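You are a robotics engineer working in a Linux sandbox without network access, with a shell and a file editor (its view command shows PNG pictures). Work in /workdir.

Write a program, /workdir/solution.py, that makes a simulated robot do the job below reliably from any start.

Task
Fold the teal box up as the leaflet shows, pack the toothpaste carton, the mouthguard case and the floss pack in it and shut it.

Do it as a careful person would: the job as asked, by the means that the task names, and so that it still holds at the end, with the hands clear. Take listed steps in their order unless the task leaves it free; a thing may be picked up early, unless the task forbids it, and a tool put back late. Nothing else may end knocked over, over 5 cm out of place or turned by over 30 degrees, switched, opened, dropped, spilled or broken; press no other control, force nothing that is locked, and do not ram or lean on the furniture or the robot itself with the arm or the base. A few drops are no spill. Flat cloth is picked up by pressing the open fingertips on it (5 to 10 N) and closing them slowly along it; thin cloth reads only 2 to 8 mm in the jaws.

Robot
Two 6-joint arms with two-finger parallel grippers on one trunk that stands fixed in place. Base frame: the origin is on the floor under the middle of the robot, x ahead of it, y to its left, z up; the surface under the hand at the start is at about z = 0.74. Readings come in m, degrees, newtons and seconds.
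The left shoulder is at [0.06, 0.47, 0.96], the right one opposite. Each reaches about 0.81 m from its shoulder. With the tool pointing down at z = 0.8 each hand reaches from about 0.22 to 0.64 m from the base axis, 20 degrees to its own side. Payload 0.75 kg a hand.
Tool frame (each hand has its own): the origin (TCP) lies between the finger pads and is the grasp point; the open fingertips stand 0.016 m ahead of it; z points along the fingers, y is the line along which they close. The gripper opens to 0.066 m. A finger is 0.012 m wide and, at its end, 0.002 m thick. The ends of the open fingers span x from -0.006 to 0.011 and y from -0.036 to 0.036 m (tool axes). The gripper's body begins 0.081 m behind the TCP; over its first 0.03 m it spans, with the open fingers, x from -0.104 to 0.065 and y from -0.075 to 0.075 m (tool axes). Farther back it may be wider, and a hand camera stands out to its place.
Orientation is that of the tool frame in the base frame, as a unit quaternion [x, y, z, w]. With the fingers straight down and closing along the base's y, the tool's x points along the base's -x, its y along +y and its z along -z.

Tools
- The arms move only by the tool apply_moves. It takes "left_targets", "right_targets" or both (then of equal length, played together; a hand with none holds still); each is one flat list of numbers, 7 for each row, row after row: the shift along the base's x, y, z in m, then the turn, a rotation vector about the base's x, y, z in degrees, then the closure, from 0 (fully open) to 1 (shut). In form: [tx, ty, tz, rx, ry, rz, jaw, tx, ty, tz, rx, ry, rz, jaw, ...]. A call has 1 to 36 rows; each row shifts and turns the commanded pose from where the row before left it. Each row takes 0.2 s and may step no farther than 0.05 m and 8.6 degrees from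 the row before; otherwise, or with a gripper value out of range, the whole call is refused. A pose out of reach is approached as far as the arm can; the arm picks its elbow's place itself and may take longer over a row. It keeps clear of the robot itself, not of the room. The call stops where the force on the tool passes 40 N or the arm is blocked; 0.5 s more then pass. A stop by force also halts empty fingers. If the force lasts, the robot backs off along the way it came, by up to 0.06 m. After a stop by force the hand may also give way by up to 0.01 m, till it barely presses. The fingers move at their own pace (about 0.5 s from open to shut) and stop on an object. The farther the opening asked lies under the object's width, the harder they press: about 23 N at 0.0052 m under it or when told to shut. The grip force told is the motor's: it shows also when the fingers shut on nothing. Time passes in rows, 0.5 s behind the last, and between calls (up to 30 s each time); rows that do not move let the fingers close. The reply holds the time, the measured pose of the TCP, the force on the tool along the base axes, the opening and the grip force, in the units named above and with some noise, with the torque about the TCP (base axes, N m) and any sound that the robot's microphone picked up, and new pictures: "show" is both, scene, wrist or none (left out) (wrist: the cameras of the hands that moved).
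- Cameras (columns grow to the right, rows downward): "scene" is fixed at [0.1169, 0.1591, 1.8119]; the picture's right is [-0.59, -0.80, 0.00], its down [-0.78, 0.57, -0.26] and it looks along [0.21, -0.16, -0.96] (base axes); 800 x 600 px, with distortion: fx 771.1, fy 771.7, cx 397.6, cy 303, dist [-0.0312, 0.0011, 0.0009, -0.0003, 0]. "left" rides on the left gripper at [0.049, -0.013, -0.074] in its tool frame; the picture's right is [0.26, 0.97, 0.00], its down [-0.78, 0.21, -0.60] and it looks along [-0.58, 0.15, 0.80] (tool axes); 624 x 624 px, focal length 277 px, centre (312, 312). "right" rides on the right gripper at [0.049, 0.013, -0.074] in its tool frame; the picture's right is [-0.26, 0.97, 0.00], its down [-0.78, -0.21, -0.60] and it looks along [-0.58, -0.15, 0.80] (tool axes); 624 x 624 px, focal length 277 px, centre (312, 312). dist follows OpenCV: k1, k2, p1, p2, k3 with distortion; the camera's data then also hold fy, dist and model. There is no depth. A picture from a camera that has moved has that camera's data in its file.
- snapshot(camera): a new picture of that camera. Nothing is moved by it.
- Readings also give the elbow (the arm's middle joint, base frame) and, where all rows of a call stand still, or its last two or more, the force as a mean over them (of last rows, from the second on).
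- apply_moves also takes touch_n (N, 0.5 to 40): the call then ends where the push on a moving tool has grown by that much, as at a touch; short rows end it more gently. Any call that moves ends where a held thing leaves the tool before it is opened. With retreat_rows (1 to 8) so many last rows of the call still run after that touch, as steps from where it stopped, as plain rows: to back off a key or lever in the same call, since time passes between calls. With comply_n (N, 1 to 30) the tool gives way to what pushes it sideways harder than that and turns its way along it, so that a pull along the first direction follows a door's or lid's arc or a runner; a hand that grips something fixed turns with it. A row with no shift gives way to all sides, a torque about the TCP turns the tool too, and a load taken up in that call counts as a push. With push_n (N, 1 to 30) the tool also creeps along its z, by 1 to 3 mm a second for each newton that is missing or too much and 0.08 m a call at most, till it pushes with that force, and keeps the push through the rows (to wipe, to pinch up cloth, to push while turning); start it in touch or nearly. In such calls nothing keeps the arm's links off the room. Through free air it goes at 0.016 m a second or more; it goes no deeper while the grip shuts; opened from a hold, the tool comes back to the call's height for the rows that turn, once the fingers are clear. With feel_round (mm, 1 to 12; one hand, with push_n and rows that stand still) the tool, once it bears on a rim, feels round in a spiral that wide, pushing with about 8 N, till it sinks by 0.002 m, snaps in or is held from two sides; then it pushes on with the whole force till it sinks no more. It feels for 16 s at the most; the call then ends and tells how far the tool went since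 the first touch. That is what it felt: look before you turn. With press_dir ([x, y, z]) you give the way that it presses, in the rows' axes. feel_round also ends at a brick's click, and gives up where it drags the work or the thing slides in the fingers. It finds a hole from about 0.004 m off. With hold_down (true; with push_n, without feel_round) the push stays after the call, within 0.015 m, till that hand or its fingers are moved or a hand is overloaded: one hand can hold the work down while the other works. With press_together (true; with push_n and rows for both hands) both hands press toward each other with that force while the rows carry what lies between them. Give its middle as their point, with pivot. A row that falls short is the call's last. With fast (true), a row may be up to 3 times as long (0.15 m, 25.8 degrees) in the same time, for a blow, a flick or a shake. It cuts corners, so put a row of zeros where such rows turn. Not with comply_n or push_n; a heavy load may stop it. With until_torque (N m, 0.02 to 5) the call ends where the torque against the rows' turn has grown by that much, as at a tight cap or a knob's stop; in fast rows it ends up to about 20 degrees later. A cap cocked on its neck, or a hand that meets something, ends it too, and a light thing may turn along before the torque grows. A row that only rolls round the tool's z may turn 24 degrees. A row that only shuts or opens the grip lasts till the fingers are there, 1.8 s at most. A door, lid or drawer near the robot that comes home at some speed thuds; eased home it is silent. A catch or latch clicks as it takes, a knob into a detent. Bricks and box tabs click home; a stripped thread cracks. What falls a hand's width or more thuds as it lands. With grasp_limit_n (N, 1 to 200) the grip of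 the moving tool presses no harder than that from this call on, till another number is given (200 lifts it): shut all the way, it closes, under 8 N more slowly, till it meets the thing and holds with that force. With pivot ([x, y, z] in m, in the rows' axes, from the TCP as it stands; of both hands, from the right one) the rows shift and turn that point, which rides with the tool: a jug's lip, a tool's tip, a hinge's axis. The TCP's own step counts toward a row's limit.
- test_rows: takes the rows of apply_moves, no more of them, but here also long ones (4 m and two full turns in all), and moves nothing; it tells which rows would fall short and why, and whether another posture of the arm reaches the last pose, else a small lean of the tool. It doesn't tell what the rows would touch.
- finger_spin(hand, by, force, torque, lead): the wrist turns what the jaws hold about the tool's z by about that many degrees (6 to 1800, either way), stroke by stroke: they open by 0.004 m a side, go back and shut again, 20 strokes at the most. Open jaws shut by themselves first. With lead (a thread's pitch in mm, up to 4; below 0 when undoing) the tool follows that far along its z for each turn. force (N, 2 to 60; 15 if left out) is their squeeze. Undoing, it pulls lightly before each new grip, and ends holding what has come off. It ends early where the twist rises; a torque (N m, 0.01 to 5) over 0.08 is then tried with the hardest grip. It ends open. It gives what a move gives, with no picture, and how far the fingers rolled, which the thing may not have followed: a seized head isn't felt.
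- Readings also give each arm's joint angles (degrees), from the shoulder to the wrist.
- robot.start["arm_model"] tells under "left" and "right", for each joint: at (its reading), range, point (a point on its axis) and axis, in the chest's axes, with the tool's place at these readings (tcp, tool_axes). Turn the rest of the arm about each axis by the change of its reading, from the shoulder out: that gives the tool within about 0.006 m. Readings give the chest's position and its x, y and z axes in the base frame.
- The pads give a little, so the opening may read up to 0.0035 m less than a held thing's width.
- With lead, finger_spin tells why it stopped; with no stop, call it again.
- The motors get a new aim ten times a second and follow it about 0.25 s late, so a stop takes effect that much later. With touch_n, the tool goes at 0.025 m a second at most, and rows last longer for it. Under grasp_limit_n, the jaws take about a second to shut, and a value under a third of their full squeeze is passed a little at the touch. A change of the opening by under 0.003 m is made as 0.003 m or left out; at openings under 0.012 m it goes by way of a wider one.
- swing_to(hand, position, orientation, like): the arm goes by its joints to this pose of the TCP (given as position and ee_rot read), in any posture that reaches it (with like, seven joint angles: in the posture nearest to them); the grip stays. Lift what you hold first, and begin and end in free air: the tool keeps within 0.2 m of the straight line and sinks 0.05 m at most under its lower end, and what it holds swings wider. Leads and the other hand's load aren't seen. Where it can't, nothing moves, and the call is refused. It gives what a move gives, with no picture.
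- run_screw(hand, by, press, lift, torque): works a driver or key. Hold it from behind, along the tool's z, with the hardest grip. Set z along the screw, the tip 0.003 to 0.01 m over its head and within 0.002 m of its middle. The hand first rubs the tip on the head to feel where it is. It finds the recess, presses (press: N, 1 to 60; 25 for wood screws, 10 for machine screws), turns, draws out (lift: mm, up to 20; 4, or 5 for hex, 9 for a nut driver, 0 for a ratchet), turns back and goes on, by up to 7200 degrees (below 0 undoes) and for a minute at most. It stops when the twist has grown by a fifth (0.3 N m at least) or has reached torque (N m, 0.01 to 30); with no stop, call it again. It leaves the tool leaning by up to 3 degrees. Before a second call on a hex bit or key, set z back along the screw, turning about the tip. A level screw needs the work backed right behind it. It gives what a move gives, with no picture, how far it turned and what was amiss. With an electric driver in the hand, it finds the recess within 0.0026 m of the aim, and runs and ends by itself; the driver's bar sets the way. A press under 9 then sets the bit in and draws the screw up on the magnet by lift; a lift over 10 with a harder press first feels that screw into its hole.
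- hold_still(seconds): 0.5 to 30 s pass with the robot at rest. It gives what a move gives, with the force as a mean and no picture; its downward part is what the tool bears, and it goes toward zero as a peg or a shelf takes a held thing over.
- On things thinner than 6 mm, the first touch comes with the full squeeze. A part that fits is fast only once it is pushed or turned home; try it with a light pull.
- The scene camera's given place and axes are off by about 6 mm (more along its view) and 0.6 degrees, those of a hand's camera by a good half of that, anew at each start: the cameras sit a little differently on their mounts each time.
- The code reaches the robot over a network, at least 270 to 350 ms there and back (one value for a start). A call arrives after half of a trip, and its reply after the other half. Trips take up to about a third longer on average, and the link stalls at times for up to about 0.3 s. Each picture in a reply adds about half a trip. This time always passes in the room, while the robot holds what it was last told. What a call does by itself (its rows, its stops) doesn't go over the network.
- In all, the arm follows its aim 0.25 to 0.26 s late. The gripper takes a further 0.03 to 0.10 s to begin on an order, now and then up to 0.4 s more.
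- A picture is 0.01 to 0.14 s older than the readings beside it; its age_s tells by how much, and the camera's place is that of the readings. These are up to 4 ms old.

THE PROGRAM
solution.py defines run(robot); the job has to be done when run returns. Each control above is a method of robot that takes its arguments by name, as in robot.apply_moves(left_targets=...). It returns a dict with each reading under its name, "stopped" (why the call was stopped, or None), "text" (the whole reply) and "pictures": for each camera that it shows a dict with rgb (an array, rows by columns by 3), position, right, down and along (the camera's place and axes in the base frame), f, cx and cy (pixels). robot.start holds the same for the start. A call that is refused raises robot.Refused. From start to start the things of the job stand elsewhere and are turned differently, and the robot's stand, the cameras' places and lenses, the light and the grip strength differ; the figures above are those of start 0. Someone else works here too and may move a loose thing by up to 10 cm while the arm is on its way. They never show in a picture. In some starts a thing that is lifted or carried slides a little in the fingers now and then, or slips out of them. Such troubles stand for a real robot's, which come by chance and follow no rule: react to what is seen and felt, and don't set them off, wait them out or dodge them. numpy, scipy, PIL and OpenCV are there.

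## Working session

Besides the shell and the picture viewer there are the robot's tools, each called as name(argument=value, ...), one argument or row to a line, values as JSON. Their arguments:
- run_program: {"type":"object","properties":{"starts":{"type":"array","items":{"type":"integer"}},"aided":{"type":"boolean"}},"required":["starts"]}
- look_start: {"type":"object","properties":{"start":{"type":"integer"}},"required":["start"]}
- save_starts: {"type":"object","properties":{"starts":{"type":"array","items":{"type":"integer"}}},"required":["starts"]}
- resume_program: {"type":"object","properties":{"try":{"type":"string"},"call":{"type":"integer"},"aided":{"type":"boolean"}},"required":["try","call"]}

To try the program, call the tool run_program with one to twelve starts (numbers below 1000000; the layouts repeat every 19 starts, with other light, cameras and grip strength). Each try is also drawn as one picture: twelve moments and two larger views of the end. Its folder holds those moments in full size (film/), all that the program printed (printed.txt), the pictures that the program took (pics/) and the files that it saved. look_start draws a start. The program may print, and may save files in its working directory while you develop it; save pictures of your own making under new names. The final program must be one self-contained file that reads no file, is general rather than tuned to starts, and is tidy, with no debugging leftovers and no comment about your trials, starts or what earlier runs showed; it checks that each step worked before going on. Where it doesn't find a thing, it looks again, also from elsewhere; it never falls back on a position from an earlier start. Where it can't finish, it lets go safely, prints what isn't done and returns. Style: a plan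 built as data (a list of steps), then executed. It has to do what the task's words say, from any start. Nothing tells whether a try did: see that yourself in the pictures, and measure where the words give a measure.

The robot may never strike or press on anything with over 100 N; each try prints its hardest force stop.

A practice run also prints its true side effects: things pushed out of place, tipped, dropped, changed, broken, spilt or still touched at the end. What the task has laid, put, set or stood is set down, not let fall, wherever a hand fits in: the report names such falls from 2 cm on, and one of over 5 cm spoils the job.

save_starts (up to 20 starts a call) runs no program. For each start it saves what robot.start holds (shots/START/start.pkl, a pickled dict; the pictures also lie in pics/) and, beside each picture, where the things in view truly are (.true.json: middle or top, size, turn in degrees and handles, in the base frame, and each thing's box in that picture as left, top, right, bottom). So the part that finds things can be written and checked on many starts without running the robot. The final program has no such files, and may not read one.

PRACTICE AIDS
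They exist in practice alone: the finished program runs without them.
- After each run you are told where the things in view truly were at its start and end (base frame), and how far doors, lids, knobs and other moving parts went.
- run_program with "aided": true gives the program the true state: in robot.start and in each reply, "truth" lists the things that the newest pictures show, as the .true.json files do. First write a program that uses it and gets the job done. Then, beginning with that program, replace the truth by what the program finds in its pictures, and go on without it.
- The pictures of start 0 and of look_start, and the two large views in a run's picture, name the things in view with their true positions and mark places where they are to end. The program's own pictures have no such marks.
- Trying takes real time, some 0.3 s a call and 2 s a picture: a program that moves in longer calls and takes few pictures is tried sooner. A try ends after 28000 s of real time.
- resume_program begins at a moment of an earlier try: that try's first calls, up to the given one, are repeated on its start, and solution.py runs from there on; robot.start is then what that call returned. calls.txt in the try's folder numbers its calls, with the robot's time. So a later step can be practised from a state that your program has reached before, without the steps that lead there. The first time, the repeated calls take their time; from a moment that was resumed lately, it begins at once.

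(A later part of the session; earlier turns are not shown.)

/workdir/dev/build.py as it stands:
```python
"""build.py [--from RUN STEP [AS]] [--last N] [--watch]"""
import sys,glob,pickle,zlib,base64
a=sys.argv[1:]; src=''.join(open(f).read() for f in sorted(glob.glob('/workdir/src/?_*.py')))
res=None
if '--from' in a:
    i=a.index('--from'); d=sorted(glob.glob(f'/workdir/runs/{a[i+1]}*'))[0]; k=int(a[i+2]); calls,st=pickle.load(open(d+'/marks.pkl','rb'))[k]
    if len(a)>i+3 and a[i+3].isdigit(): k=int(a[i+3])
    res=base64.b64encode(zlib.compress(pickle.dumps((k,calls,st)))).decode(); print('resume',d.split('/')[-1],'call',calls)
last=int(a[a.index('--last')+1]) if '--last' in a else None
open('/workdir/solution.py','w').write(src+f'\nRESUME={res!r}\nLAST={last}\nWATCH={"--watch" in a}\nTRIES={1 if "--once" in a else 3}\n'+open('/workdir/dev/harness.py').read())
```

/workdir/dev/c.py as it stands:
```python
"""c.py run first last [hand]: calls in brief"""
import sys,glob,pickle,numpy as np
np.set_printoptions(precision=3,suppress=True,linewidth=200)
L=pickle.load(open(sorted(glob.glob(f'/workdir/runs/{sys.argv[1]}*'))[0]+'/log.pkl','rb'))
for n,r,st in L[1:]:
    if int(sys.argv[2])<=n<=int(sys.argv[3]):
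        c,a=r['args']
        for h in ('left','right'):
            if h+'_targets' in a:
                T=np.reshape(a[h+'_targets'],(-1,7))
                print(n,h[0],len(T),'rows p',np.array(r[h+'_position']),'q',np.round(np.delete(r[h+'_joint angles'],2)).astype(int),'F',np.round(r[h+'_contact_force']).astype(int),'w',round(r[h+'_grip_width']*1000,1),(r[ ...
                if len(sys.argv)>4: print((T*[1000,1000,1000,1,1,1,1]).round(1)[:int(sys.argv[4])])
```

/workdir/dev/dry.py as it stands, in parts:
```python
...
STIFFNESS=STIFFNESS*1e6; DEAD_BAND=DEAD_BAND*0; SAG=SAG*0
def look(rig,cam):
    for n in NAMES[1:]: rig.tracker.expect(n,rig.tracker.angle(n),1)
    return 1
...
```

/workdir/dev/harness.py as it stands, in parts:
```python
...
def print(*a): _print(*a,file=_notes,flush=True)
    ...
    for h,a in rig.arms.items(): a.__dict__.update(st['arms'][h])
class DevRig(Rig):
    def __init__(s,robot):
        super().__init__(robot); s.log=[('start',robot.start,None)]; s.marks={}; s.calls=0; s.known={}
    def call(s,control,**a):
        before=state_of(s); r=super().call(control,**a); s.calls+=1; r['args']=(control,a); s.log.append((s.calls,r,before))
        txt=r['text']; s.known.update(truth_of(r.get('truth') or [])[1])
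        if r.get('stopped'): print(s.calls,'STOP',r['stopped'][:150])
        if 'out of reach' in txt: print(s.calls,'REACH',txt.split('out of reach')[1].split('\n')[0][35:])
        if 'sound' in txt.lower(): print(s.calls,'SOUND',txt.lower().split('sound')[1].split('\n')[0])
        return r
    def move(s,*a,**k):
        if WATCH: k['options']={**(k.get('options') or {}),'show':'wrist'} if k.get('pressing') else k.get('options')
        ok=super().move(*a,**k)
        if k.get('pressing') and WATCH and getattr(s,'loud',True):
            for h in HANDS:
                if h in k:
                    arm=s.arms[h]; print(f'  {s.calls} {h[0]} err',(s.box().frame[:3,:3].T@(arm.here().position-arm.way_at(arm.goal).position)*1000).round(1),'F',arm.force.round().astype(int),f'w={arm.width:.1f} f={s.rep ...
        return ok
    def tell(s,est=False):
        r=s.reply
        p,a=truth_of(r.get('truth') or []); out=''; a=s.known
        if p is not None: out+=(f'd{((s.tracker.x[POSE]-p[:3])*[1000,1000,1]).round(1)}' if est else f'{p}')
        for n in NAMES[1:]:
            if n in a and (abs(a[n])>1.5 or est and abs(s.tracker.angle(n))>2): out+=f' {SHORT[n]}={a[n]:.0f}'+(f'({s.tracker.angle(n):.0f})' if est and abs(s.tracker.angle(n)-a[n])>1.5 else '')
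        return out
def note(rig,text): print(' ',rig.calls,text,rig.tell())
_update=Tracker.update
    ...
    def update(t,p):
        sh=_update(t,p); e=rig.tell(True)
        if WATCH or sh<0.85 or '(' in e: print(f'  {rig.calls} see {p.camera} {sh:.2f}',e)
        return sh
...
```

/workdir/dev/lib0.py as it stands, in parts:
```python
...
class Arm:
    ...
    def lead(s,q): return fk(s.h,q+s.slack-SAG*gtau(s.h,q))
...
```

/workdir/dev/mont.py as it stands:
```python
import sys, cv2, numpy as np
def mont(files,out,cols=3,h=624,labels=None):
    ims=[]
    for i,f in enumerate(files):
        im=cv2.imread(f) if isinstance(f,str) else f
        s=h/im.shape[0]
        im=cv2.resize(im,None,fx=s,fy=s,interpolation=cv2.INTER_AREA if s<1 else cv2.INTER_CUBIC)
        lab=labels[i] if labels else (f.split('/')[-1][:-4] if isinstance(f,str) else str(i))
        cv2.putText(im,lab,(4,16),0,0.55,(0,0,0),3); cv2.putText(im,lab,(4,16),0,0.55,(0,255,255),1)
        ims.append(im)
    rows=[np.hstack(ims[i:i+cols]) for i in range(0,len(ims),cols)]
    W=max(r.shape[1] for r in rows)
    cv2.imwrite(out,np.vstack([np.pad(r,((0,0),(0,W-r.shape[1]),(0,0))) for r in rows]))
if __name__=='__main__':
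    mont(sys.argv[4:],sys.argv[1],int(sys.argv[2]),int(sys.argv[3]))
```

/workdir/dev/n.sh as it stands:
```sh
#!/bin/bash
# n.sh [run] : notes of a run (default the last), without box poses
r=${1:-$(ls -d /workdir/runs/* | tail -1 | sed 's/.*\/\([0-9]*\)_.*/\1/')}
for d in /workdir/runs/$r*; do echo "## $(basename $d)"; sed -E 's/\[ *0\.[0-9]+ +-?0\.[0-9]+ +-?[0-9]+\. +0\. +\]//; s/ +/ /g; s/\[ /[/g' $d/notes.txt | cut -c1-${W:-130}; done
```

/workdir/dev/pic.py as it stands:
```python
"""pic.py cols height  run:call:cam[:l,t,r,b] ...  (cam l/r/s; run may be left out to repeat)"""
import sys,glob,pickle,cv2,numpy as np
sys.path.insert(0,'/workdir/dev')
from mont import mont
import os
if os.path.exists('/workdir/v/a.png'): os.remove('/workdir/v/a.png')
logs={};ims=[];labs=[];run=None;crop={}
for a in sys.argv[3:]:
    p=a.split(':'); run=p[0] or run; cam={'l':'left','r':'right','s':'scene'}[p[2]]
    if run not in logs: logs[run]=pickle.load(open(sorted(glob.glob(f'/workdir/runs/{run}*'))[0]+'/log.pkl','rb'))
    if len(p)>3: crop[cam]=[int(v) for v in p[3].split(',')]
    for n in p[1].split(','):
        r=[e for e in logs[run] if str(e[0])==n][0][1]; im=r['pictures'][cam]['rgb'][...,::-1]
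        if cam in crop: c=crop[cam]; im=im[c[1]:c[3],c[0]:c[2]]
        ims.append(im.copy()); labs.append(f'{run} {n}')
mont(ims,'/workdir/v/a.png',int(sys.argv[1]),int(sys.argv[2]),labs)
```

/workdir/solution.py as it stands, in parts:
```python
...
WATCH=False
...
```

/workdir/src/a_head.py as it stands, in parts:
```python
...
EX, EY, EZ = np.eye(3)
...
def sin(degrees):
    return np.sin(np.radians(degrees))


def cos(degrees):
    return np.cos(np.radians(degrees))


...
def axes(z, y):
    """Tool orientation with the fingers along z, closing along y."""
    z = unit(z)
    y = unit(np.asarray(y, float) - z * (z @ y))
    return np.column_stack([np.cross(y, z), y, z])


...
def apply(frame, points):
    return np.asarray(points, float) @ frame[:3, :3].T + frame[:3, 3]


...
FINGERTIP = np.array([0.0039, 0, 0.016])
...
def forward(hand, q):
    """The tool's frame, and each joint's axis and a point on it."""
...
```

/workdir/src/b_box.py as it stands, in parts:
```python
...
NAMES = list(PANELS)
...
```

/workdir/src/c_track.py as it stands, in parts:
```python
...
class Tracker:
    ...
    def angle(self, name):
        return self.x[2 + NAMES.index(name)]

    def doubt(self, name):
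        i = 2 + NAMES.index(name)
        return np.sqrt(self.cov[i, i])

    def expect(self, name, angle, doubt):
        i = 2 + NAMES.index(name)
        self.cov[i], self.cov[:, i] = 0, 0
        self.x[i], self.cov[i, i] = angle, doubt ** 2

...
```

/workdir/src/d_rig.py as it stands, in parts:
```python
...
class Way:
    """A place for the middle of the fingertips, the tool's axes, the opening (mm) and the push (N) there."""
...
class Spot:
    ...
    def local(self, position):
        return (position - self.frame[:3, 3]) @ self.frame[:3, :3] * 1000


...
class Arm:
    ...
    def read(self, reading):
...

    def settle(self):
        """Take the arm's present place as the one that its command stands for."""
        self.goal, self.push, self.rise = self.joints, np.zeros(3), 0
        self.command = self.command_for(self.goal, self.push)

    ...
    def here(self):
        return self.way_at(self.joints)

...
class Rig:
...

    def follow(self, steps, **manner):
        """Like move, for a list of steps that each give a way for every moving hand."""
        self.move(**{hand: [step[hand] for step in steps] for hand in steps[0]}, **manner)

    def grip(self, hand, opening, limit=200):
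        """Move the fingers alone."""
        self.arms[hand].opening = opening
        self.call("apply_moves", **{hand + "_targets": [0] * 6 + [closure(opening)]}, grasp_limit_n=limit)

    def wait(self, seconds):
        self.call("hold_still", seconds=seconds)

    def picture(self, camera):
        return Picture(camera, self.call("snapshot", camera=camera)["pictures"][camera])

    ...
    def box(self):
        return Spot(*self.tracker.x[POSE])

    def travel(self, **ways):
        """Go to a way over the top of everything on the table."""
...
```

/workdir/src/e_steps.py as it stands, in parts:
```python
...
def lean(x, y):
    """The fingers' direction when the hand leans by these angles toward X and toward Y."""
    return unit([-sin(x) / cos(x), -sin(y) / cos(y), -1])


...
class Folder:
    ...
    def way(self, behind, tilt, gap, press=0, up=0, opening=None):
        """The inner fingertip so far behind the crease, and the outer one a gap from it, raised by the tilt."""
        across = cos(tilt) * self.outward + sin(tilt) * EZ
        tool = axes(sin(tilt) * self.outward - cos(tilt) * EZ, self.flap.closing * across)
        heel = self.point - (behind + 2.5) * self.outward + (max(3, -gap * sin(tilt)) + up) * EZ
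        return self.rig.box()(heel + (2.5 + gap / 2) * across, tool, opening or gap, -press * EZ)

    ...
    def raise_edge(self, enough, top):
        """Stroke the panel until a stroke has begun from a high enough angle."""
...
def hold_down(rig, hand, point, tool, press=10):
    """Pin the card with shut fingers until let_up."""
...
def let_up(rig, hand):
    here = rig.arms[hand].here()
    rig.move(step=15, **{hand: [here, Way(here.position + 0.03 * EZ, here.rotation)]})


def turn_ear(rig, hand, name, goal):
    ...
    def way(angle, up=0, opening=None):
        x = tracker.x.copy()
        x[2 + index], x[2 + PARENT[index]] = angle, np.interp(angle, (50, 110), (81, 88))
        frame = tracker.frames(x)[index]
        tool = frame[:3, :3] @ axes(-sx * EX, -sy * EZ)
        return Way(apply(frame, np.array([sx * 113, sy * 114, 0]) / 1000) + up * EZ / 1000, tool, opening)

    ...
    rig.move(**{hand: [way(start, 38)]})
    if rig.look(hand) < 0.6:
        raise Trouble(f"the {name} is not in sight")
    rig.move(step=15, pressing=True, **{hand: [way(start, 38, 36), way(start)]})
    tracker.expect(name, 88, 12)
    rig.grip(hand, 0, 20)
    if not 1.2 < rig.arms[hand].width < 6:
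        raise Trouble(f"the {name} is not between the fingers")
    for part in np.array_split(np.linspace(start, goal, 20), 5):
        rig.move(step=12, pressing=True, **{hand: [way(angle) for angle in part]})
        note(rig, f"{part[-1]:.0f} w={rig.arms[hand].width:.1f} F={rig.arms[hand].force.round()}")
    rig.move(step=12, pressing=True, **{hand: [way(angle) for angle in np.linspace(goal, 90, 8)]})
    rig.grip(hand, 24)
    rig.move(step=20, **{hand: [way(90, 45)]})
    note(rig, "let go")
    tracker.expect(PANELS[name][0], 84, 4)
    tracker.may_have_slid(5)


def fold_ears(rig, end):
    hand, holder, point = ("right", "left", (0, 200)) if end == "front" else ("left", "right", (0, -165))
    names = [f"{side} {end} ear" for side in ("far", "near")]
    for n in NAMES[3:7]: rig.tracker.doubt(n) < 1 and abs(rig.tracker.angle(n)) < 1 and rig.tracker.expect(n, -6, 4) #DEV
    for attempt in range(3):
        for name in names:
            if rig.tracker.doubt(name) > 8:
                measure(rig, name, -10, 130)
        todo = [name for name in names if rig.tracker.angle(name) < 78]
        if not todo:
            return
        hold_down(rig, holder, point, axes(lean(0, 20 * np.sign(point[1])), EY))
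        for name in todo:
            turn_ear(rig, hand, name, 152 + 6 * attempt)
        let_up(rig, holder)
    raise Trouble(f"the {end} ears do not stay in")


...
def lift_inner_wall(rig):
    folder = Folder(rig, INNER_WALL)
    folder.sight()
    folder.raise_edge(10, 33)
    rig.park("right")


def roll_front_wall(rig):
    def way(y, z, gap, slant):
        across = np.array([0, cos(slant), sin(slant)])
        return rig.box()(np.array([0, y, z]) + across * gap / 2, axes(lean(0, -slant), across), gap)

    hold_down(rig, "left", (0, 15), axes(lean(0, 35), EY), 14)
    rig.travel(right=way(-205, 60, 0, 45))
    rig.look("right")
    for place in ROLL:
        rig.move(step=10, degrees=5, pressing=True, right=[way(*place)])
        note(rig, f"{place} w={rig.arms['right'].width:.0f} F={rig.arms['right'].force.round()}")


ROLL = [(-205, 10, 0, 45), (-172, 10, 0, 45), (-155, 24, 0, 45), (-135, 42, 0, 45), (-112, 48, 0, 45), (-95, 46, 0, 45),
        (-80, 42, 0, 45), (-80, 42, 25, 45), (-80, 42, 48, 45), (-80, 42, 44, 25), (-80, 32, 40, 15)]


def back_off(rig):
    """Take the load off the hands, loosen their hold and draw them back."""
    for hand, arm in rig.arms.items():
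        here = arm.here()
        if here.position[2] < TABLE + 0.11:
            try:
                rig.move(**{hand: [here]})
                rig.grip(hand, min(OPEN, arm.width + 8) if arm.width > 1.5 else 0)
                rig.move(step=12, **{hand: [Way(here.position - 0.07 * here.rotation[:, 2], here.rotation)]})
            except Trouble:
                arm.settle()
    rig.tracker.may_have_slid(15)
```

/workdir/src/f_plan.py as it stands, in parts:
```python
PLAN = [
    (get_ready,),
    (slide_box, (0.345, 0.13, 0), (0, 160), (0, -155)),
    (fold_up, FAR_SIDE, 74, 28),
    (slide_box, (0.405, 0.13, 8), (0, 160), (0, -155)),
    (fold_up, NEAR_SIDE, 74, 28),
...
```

```bash
cd /workdir; python3 - <<'E'
p='src/e_steps.py'; s=open(p).read()
s=s.replace("152 + 6 * attempt","160").replace("< 78]","< 76]")
s=s.replace('''    rig.move(step=12, pressing=True, **{hand: [way(angle) for angle in np.linspace(goal, 90, 8)]})
''','''    rig.wait(2)
    rig.move(step=12, pressing=True, **{hand: [way(angle) for angle in np.linspace(goal, 90, 8)]})
''')
s=s.replace('''    for n in NAMES[3:7]: rig.tracker.doubt(n) < 1 and abs(rig.tracker.angle(n)) < 1 and rig.tracker.expect(n, -6, 4) #DEV
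''','')
s=s.replace('''        note(rig, f"{part[-1]:.0f} w={rig.arms[hand].width:.1f} F={rig.arms[hand].force.round()}")
''','')
s=s.replace('''    for part in np.array_split(np.linspace(start, goal, 20), 5):
        rig.move(step=12, pressing=True, **{hand: [way(angle) for angle in part]})
''','''    rig.move(step=12, pressing=True, **{hand: [way(angle) for angle in np.linspace(start, goal, 20)]})
''')
open(p,'w').write(s)
p='dev/harness.py'; s=open(p).read()
s=s.replace("if n in a and (abs(a[n])>1.5 or est and abs(s.tracker.angle(n))>2):","if n in a and (abs(a[n]-_last.get(n,0))>1.5 or est and abs(s.tracker.angle(n)-a[n])>4 and s.tracker.doubt(n)<8):")
s=s.replace("        return out\n","        if not est: _last.update({n:v for n,v in a.items() if abs(v-_last.get(n,0))>1.5})\n        return out\n")
s=s.replace("class DevRig","_last={}\nclass DevRig")
s=s.replace("def note(rig,text): print(","def note(rig,text): 'press' in text and not WATCH or print(")
open(p,'w').write(s)
E
python3 dev/build.py --from 035_start0 9 --once
```

```text
resume 035_start0 call 288
```

resume_program(
  try="035_start0",
  call=288,
  aided=true,
)

```text
start 0: the program ran to its end; ended at 667 s after 53 calls; force stops 0; side effects: wj kit is still touched; wj kit inner is still touched; picture: runs/036_start0/film.png
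truly, at the start (base frame, m): teal box middle [0.332, 0.114, 0.741], turned -10.0 degrees; toothpaste carton middle [0.253, -0.136, 0.753], turned -16.0 degrees; teal box inside top [0.332, 0.116, 0.743], turned -10.0 degrees; mouthguard case middle [0.487, -0.256, 0.752], turned 124.0 degrees; floss pack middle [0.434, -0.159, 0.75], turned -126.0 degrees; teal box back wall middle [0.35, 0.216, 0.741], turned to -0.0 degrees (shut 90.0, open 0.0); teal box front wall middle [0.313, 0.013, 0.741], turned to -0.0 degrees (shut 90.0, open 0.0); teal box left side middle [0.22, 0.134, 0.741], turned to -0.0 degrees (shut 90.0, open 0.0); teal box right side middle [0.443, 0.094, 0.741], turned to -0.0 degrees (shut 90.0, open 0.0); teal box wall top middle [0.308, -0.017, 0.741], turned to -0.0 degrees (shut 90.0, open 0.0); teal box left back ear middle [0.239, 0.235, 0.741], turned to 0.0 degrees (shut 90.0, open 0.0); teal box right back ear middle [0.461, 0.195, 0.741], turned to 0.0 degrees (shut 90.0, open 0.0); teal box left front ear middle [0.202, 0.034, 0.741], turned to -0.0 degrees (shut 90.0, open 0.0); teal box right front ear middle [0.425, -0.007, 0.741], turned to -0.0 degrees (shut 90.0, open 0.0); teal box inner wall middle [0.303, -0.046, 0.741], turned to -0.0 degrees (shut 90.0, open 0.0); teal box lid middle [0.367, 0.313, 0.741], turned to 0.0 degrees (shut 90.0, open 0.0)
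truly, at the end (base frame, m): teal box middle [0.363, -0.007, 0.741], turned 0.0 degrees; toothpaste carton middle [0.224, -0.175, 0.753], turned -57.0 degrees; teal box inside top [0.363, -0.006, 0.743], turned 0.0 degrees; mouthguard case middle [0.497, -0.268, 0.752], turned 121.0 degrees; floss pack middle [0.447, -0.23, 0.75], turned -52.0 degrees; teal box wall top middle [0.363, -0.08, 0.797], turned to 35.4 degrees (shut 90.0, open 0.0); teal box inner wall middle [0.363, -0.052, 0.798], turned to 56.7 degrees (shut 90.0, open 0.0); teal box front wall middle [0.363, -0.083, 0.768], turned to 91.9 degrees (shut 90.0, open 0.0); teal box right front ear middle [0.425, -0.075, 0.772], turned to 100.2 degrees (shut 90.0, open 0.0); teal box left front ear middle [0.301, -0.074, 0.772], turned to 102.0 degrees (shut 90.0, open 0.0); teal box right back ear middle [0.426, 0.072, 0.772], turned to 78.5 degrees (shut 90.0, open 0.0); teal box back wall middle [0.364, 0.096, 0.742], turned to 0.1 degrees (shut 90.0, open 0.0); teal box right side middle [0.454, -0.008, 0.768], turned to 80.7 degrees (shut 90.0, open 0.0); teal box left back ear middle [0.302, 0.072, 0.772], turned to 79.0 degrees (shut 90.0, open 0.0); teal box left side middle [0.273, -0.007, 0.768], turned to 81.3 degrees (shut 90.0, open 0.0); teal box lid middle [0.364, 0.194, 0.742], turned to -0.1 degrees (shut 90.0, open 0.0)
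truly, parts that move: teal box back wall turns from 90 (shut) to 0 (open) degrees: -0 at the start, -1.1 to 0.8 on the way, 0.1 at the end; teal box front wall turns from 90 (shut) to 0 (open) degrees: -0 at the start, -4.4 to 93.1 on the way, 91.9 at the end; teal box left side turns from 90 (shut) to 0 (open) degrees: -0 at the start, -0 to 88 on the way, 81.3 at the end; teal box right side turns from 90 (shut) to 0 (open) degrees: -0 at the start, -0 to 87.2 on the way, 80.7 at the end; teal box wall top turns from 90 (shut) to 0 (open) degrees: -0 at the start, -3.3 to 35.4 on the way, 35.4 at the end; teal box left back ear turns from 90 (shut) to 0 (open) degrees: 0 at the start, -9.4 to 151.4 on the way, 79 at the end; teal box right back ear turns from 90 (shut) to 0 (open) degrees: 0 at the start, -4.5 to 149.5 on the way, 78.5 at the end; teal box left front ear turns from 90 (shut) to 0 (open) degrees: -0 at the start, -9.3 to 151.1 on the way, 102 at the end
```

```bash
cd /workdir; W=150 dev/n.sh
```

```text
## 036_start0
== 9 lift_inner_wall call 288 t=565.9
 303 w 49.9 2:50/10 8:50/12 11:50/11 14:49/11 17:49/10 24:49/11 33:41/0 ns=86 fs=86 nfe=79 ffe=79 nbe=79 fbe=79 top=-2 inner=8
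 307 rest 13 
 318 w 52.5 2:52/6 8:52/7 11:52/6 14:52/7 17:52/6 24:51/7 33:51/6 top=7 inner=40
 321 see scene 0.99 d[3.3 5.3 -0.5] top=0 inner=17(28)
 322 rest 28 top=0 inner=17
== 10 roll_front_wall call 323 t=635.6
 325 see left 0.78 d[3.3 5.2 -0.5]
 331 (-205, 10, 0, 45) w=0 F=[-10. -3. 8.] 
 332 (-172, 10, 0, 45) w=0 F=[-12. -26. 13.] inner=13
 333 (-155, 24, 0, 45) w=0 F=[-2. -9. -5.] top=9 inner=35
 334 (-135, 42, 0, 45) w=0 F=[0. -5. -9.] front=14 top=12 inner=42
 335 (-112, 48, 0, 45) w=0 F=[-10. -10. 6.] fs=84 front=43 top=6 inner=27
 336 (-95, 46, 0, 45) w=0 F=[-10. -16. 13.] ns=82 fs=82 nfe=84 ffe=83 front=61 top=0 inner=20
 337 (-80, 42, 0, 45) w=0 F=[-12. -12. 19.] nfe=88 ffe=88 front=84 top=-3
 338 (-80, 42, 25, 45) w=23 F=[-7. -12. -7.] [0.363 -0.008 0. 1. ] nfe=92 ffe=92 front=91
 339 (-80, 42, 48, 45) w=48 F=[-1. -7. -8.] nfe=112 ffe=109 front=93 top=10 inner=33
 340 (-80, 42, 44, 25) w=45 F=[-9. -12. 7.] nfe=109 top=26 inner=46
 341 (-80, 32, 40, 15) w=40 F=[-13. -17. 14.] nfe=102 ffe=100 top=35 inner=56
== 11 END call 341 [0.359 -0.009 -1.42 ]
```

```bash
cd /workdir; cat > src/g_probe.py <<'E'

def probe(rig):
    note(rig, f"{rig.box().local(rig.arms['right'].here().position)} {rig.box().local(rig.arms['left'].here().position)}")
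    for c in ("right", "left", "scene"): rig.picture(c)
PLAN += [(probe,)]
E
python3 dev/build.py --from 036_start0 11 --once; python3 dev/c.py 036 328 341 | cut -c1-100 | sed 's/rows p//; s/  */ /g'
```

```text
resume 036_start0 call 341
328 l 1 [0.367 0.012 0.758] q [47 44 92 59 30 -1] F [-4 7 26] w 0.0 
329 r 17 [ 0.35 -0.23 0.81] q [ 20 21 131 80 41 -47] F [3 1 5] w 0.0 
331 r 5 [ 0.354 -0.233 0.762] q [ 18 31 129 88 41 -58] F [-10 -3 8] w 0.0 
332 r 4 [ 0.357 -0.211 0.757] q [ 23 32 127 91 38 -56] F [-12 -26 13] w 0.0 
333 r 3 [ 0.362 -0.189 0.775] q [ 26 30 125 90 38 -51] F [-2 -9 -5] w 0.0 
334 r 3 [ 0.358 -0.165 0.791] q [ 30 28 123 87 36 -44] F [ 0 -5 -9] w 0.0 
335 r 3 [ 0.36 -0.142 0.798] q [ 33 28 120 86 35 -40] F [-10 -10 6] w 0.0 
336 r 2 [ 0.361 -0.125 0.8 ] q [ 35 29 118 86 34 -38] F [-10 -16 13] w 0.0 
337 r 2 [ 0.361 -0.102 0.807] q [ 37 30 116 88 34 -37] F [-12 -12 19] w 0.0 
338 r 4 [ 0.361 -0.104 0.801] q [ 38 30 115 84 32 -34] F [ -7 -12 -7] w 23.2 
339 r 4 [ 0.362 -0.093 0.809] q [ 39 30 114 83 32 -29] F [-1 -7 -8] w 48.1 
340 r 5 [ 0.364 -0.082 0.811] q [ 46 30 102 31 32 25] F [ -9 -12 7] w 45.4 
341 r 3 [ 0.364 -0.075 0.808] q [49 32 95 14 40 42] F [-13 -17 14] w 39.5 
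```

resume_program(
  try="036_start0",
  call=341,
  aided=true,
)

```text
start 0: the program ran to its end; ended at 669 s after 3 calls; force stops 0; side effects: wj kit is still touched; wj kit inner is still touched; picture: runs/037_start0/film.png
truly, at the start (base frame, m): teal box middle [0.332, 0.114, 0.741], turned -10.0 degrees; toothpaste carton middle [0.253, -0.136, 0.753], turned -16.0 degrees; teal box inside top [0.332, 0.116, 0.743], turned -10.0 degrees; mouthguard case middle [0.487, -0.256, 0.752], turned 124.0 degrees; floss pack middle [0.434, -0.159, 0.75], turned -126.0 degrees; teal box back wall middle [0.35, 0.216, 0.741], turned to -0.0 degrees (shut 90.0, open 0.0); teal box front wall middle [0.313, 0.013, 0.741], turned to -0.0 degrees (shut 90.0, open 0.0); teal box left side middle [0.22, 0.134, 0.741], turned to -0.0 degrees (shut 90.0, open 0.0); teal box right side middle [0.443, 0.094, 0.741], turned to -0.0 degrees (shut 90.0, open 0.0); teal box wall top middle [0.308, -0.017, 0.741], turned to -0.0 degrees (shut 90.0, open 0.0); teal box left back ear middle [0.239, 0.235, 0.741], turned to 0.0 degrees (shut 90.0, open 0.0); teal box right back ear middle [0.461, 0.195, 0.741], turned to 0.0 degrees (shut 90.0, open 0.0); teal box left front ear middle [0.202, 0.034, 0.741], turned to -0.0 degrees (shut 90.0, open 0.0); teal box right front ear middle [0.425, -0.007, 0.741], turned to -0.0 degrees (shut 90.0, open 0.0); teal box inner wall middle [0.303, -0.046, 0.741], turned to -0.0 degrees (shut 90.0, open 0.0); teal box lid middle [0.367, 0.313, 0.741], turned to 0.0 degrees (shut 90.0, open 0.0)
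truly, at the end (base frame, m): teal box middle [0.363, -0.007, 0.741], turned 0.0 degrees; toothpaste carton middle [0.224, -0.175, 0.753], turned -57.0 degrees; teal box inside top [0.363, -0.006, 0.743], turned 0.0 degrees; mouthguard case middle [0.497, -0.268, 0.752], turned 121.0 degrees; floss pack middle [0.447, -0.23, 0.75], turned -52.0 degrees; teal box wall top middle [0.363, -0.08, 0.797], turned to 36.0 degrees (shut 90.0, open 0.0); teal box inner wall middle [0.363, -0.052, 0.797], turned to 58.4 degrees (shut 90.0, open 0.0); teal box front wall middle [0.363, -0.083, 0.768], turned to 91.8 degrees (shut 90.0, open 0.0); teal box right front ear middle [0.425, -0.075, 0.772], turned to 100.3 degrees (shut 90.0, open 0.0); teal box left front ear middle [0.301, -0.074, 0.772], turned to 101.6 degrees (shut 90.0, open 0.0); teal box right back ear middle [0.426, 0.072, 0.772], turned to 78.5 degrees (shut 90.0, open 0.0); teal box back wall middle [0.364, 0.096, 0.742], turned to 0.1 degrees (shut 90.0, open 0.0); teal box right side middle [0.454, -0.008, 0.768], turned to 81.4 degrees (shut 90.0, open 0.0); teal box left back ear middle [0.302, 0.072, 0.772], turned to 79.0 degrees (shut 90.0, open 0.0); teal box left side middle [0.273, -0.007, 0.768], turned to 81.6 degrees (shut 90.0, open 0.0); teal box lid middle [0.364, 0.194, 0.742], turned to -0.1 degrees (shut 90.0, open 0.0)
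truly, parts that move: teal box back wall turns from 90 (shut) to 0 (open) degrees: -0 at the start, -0 to 0.8 on the way, 0.1 at the end; teal box front wall turns from 90 (shut) to 0 (open) degrees: -0 at the start, -0.3 to 93.1 on the way, 91.8 at the end; teal box left side turns from 90 (shut) to 0 (open) degrees: -0 at the start, -0 to 85.8 on the way, 81.6 at the end; teal box right side turns from 90 (shut) to 0 (open) degrees: -0 at the start, -0 to 85.8 on the way, 81.4 at the end; teal box wall top turns from 90 (shut) to 0 (open) degrees: -0 at the start, -3.3 to 36 on the way, 36 at the end; teal box left back ear turns from 90 (shut) to 0 (open) degrees: 0 at the start, 0 to 79.2 on the way, 79 at the end; teal box right back ear turns from 90 (shut) to 0 (open) degrees: 0 at the start, 0 to 78.7 on the way, 78.5 at the end; teal box left front ear turns from 90 (shut) to 0 (open) degrees: -0 at the start, -0 to 112.1 on the way, 101.6 at the end
```

```bash
cd /workdir; W=150 dev/n.sh; python3 dev/pic.py 3 450 037:342:r :343:l :344:s:250,130,600,480
```

```text
## 037_start0
== 11 probe call 341 t=667.3
 341 [3.579 -56.023 51.032] [8.389 18.357 3.994] 
== 12 END call 344 [0.359 -0.009 -1.42 ]
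```

View /workdir/v/a.png

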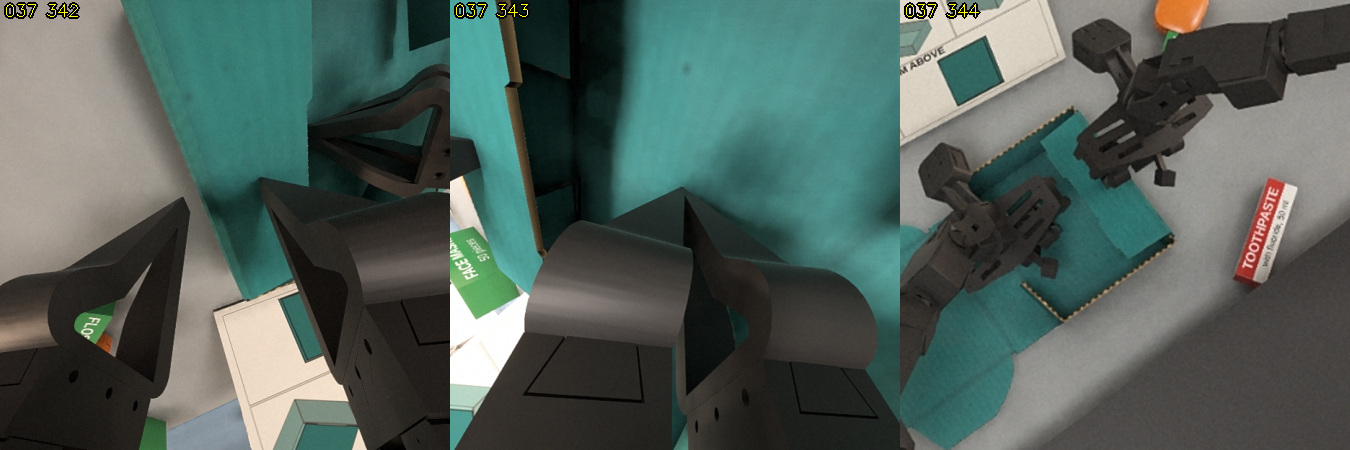

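```bash
cd /workdir; rm src/g_probe.py; python3 - <<'E'
p='src/d_rig.py'; s=open(p).read()
s=s.replace('''    def settle(self):''','''    def push_for(self, shift):
        """The push on the fingertips that makes the joints give by this much."""
        tool, joint_axes, points = forward(self.hand, self.joints)
        levers = np.cross(joint_axes, apply(tool, FINGERTIP) - points)
        return np.linalg.solve(levers.T @ (levers * np.radians(1 / STIFFNESS)[:, None]), shift)

    def settle(self):''')
s=s.replace('''    def follow(self''','''    def lead(self, hand, way, most=12):
        """Go to a way against the card's spring, pushing as much harder as it takes."""
        arm = self.arms[hand]
        push = arm.push
        for _ in range(3):
            self.move(step=10, degrees=5, pressing=True, **{hand: [Way(way.position, way.rotation, way.opening, push)]})
            lag = way.position - arm.here().position
            if np.linalg.norm(lag) < 0.004:
                return
            push = push + 0.7 * arm.push_for(lag)
            push = push * min(1, most / np.linalg.norm(push))

    def follow(self''')
open(p,'w').write(s)
p='src/e_steps.py'; s=open(p).read()
s=s.replace("folder.raise_edge(10, 33)","folder.raise_edge(20, 42)")
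a=s.index('def roll_front_wall'); b=s.index('def back_off')
s=s[:a]+'''def roll_front_wall(rig):
    def way(y, z, gap, slant):
        across = np.array([0, cos(slant), sin(slant)])
        return rig.box()(np.array([0, y, z]) - across * gap / 2, axes(lean(0, -slant), across), gap)

    hold_down(rig, "left", (0, 30), axes(lean(0, 40), EY), 14)
    rig.travel(right=way(-205, 60, 0, 45))
    rig.look("right")
    rig.move(step=12, right=[way(-205, 7, 0, 45)])
    arm = rig.arms["right"]
    for place in ROLL:
        rig.lead("right", way(*place))
        note(rig, f"{place} w={arm.width:.0f} lag={(1000*(way(*place).position-arm.here().position)[1:]).round()} P={arm.push[1:].round()} F={arm.force.round()}")
    rig.grip("right", 0)
    rig.wait(1)
    note(rig, f"squeezed w={arm.width:.1f} f={arm.squeeze}")
    rig.grip("right", 24)
    let_up(rig, "right")
    let_up(rig, "left")
    note(rig, "let go")


ROLL = [(-174, 8, 0, 45), (-160, 22, 0, 45), (-148, 45, 0, 45), (-125, 68, 0, 45), (-100, 80, 0, 45), (-100, 80, 48, 45),
        (-72, 82, 48, 45), (-47, 76, 48, 45), (-41, 58, 44, 25), (-43, 40, 38, 10), (-51, 27, 29, 3), (-59, 18, 21, 0), (-65, 16, 15, 0)]


'''+s[b:]
open(p,'w').write(s)
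E
python3 dev/dry.py | tail -2; python3 dev/build.py --from 035_start0 9 --once
```

```text
9 lift_inner_wall t=423 {}
10 roll_front_wall t=462 {'hands': (27.8, 17)}
resume 035_start0 call 288
```

resume_program(
  try="035_start0",
  call=288,
  aided=true,
)

```text
start 0: the program ran to its end; ended at 703 s after 74 calls; force stops 0; side effects: wj kit front is still touched; wj kit inner is still touched; picture: runs/038_start0/film.png
truly, at the start (base frame, m): teal box middle [0.332, 0.114, 0.741], turned -10.0 degrees; toothpaste carton middle [0.253, -0.136, 0.753], turned -16.0 degrees; teal box inside top [0.332, 0.116, 0.743], turned -10.0 degrees; mouthguard case middle [0.487, -0.256, 0.752], turned 124.0 degrees; floss pack middle [0.434, -0.159, 0.75], turned -126.0 degrees; teal box back wall middle [0.35, 0.216, 0.741], turned to -0.0 degrees (shut 90.0, open 0.0); teal box front wall middle [0.313, 0.013, 0.741], turned to -0.0 degrees (shut 90.0, open 0.0); teal box left side middle [0.22, 0.134, 0.741], turned to -0.0 degrees (shut 90.0, open 0.0); teal box right side middle [0.443, 0.094, 0.741], turned to -0.0 degrees (shut 90.0, open 0.0); teal box wall top middle [0.308, -0.017, 0.741], turned to -0.0 degrees (shut 90.0, open 0.0); teal box left back ear middle [0.239, 0.235, 0.741], turned to 0.0 degrees (shut 90.0, open 0.0); teal box right back ear middle [0.461, 0.195, 0.741], turned to 0.0 degrees (shut 90.0, open 0.0); teal box left front ear middle [0.202, 0.034, 0.741], turned to -0.0 degrees (shut 90.0, open 0.0); teal box right front ear middle [0.425, -0.007, 0.741], turned to -0.0 degrees (shut 90.0, open 0.0); teal box inner wall middle [0.303, -0.046, 0.741], turned to -0.0 degrees (shut 90.0, open 0.0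); teal box lid middle [0.367, 0.313, 0.741], turned to 0.0 degrees (shut 90.0, open 0.0)
truly, at the end (base frame, m): teal box middle [0.361, -0.016, 0.748], turned -2.0 degrees; toothpaste carton middle [0.224, -0.175, 0.753], turned -57.0 degrees; teal box inside top [0.361, -0.014, 0.75], turned -2.0 degrees; mouthguard case middle [0.497, -0.268, 0.752], turned 121.0 degrees; floss pack middle [0.447, -0.23, 0.75], turned -52.0 degrees; teal box wall top middle [0.359, -0.088, 0.81], turned to 39.6 degrees (shut 90.0, open 0.0); teal box inner wall middle [0.359, -0.07, 0.792], turned to 102.3 degrees (shut 90.0, open 0.0); teal box front wall middle [0.359, -0.091, 0.781], turned to 87.1 degrees (shut 90.0, open 0.0); teal box right front ear middle [0.417, -0.088, 0.782], turned to 89.3 degrees (shut 90.0, open 0.0); teal box left front ear middle [0.301, -0.085, 0.782], turned to 89.3 degrees (shut 90.0, open 0.0); teal box right back ear middle [0.423, 0.064, 0.77], turned to 78.5 degrees (shut 90.0, open 0.0); teal box left back ear middle [0.305, 0.067, 0.77], turned to 78.9 degrees (shut 90.0, open 0.0); teal box right side middle [0.449, -0.016, 0.775], turned to 87.6 degrees (shut 90.0, open 0.0); teal box back wall middle [0.364, 0.087, 0.742], turned to 3.7 degrees (shut 90.0, open 0.0); teal box left side middle [0.274, -0.011, 0.775], turned to 87.7 degrees (shut 90.0, open 0.0); teal box lid middle [0.367, 0.185, 0.742], turned to 0.8 degrees (shut 90.0, open 0.0)
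truly, parts that move: teal box back wall turns from 90 (shut) to 0 (open) degrees: -0 at the start, -0 to 3.7 on the way, 3.7 at the end; teal box front wall turns from 90 (shut) to 0 (open) degrees: -0 at the start, -0.2 to 91.5 on the way, 87.1 at the end; teal box left side turns from 90 (shut) to 0 (open) degrees: -0 at the start, -0 to 87.8 on the way, 87.7 at the end; teal box right side turns from 90 (shut) to 0 (open) degrees: -0 at the start, -0 to 88 on the way, 87.6 at the end; teal box wall top turns from 90 (shut) to 0 (open) degrees: -0 at the start, -0.3 to 58.8 on the way, 39.6 at the end; teal box left back ear turns from 90 (shut) to 0 (open) degrees: 0 at the start, 0 to 79.2 on the way, 78.9 at the end; teal box right back ear turns from 90 (shut) to 0 (open) degrees: 0 at the start, 0 to 78.7 on the way, 78.5 at the end; teal box left front ear turns from 90 (shut) to 0 (open) degrees: -0 at the start, -0 to 98.7 on the way, 89.3 at the end
```

```bash
cd /workdir; W=170 dev/n.sh
```

```text
## 038_start0
== 9 lift_inner_wall call 288 t=565.9
 304 w 50.9 2:51/10 8:50/12 11:50/11 14:50/11 17:50/10 24:50/11 33:48/11 42:47/11 ns=86 fs=86 nfe=79 ffe=79 nbe=79 fbe=79 top=3 inner=42
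 307 see scene 0.98 d[2.9 4.9 -0.4] top=-0 inner=17(26)
 308 rest 26 top=-0 inner=17
 322 w 51.9 2:52/6 8:51/6 11:51/6 14:50/6 17:50/7 24:49/6 33:48/7 42:47/7 top=6 inner=62
 325 see scene 0.98 d[3.8 5.7 -0.3] front=4(0) top=7(0) inner=48(41)
 326 rest 41 top=0 inner=30
== 10 roll_front_wall call 327 t=643.3
 336 (-174, 8, 0, 45) w=0 lag=[1. -1.] P=[0. 0.] F=[-10. -10. 9.] inner=32
 337 (-160, 22, 0, 45) w=0 lag=[1. -0.] P=[0. 0.] F=[-3. -6. -8.] top=6 inner=49
 338 (-148, 45, 0, 45) w=0 lag=[1. 2.] P=[0. 0.] F=[-0. -4. -11.] front=14
 339 (-125, 68, 0, 45) w=0 lag=[2. 1.] P=[0. 0.] F=[-2. -4. -9.] front=33 top=8
 340 (-100, 80, 0, 45) w=0 lag=[2. -0.] P=[0. 0.] F=[-0. -5. -9.] ns=83 fs=83 nfe=82 ffe=81 front=51 inner=51
 341 (-100, 80, 48, 45) w=47 lag=[1. -0.] P=[0. 0.] F=[2. 1. 6.] front=54 inner=49
 342 (-72, 82, 48, 45) w=47 lag=[2. -0.] P=[0. 0.] F=[-9. -10. 6.] ns=82 fs=81 nfe=86 ffe=86 front=73
 343 (-47, 76, 48, 45) w=48 lag=[2. -1.] P=[0. 0.] F=[-8. -10. 6.] nfe=90 ffe=90 front=90 inner=48
 344 (-41, 58, 44, 25) w=45 lag=[1. -3.] P=[0. 0.] F=[-11. -14. 5.] nfe=99 ffe=98 top=14 inner=69
 347 (-43, 40, 38, 10) w=38 lag=[-2. -3.] P=[-0. -4.] F=[-0. -2. 8.] nfe=92 ffe=91 inner=100
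 350 (-51, 27, 29, 3) w=30 lag=[-2. -4.] P=[1. -11.] F=[-1. -3. 20.] ns=84 fs=84 top=19 inner=116
352 STOP stopped in row 1 (right hand): the held thing left the tool; the commanded pose is now the measured one
 354 (-59, 18, 21, 0) w=21 lag=[3. 8.] P=[-5. -5.] F=[-0. 2. -1.] ns=87 fs=87 nfe=90 top=41 inner=122
 357 (-65, 16, 15, 0) w=16 lag=[4. 5.] P=[0. -3.] F=[6. 7. -3.] [0.358 -0.013 -2. 1. ] top=48
 359 squeezed w=8.2 f=22.5 [0.359 -0.01 -2. 1. ] top=59 inner=121
 362 let go [0.361 -0.016 -2. 5. ] ffe=89 front=87 top=40 inner=102 back=4
== 11 END call 362 [0.359 -0.002 -3.238]
```

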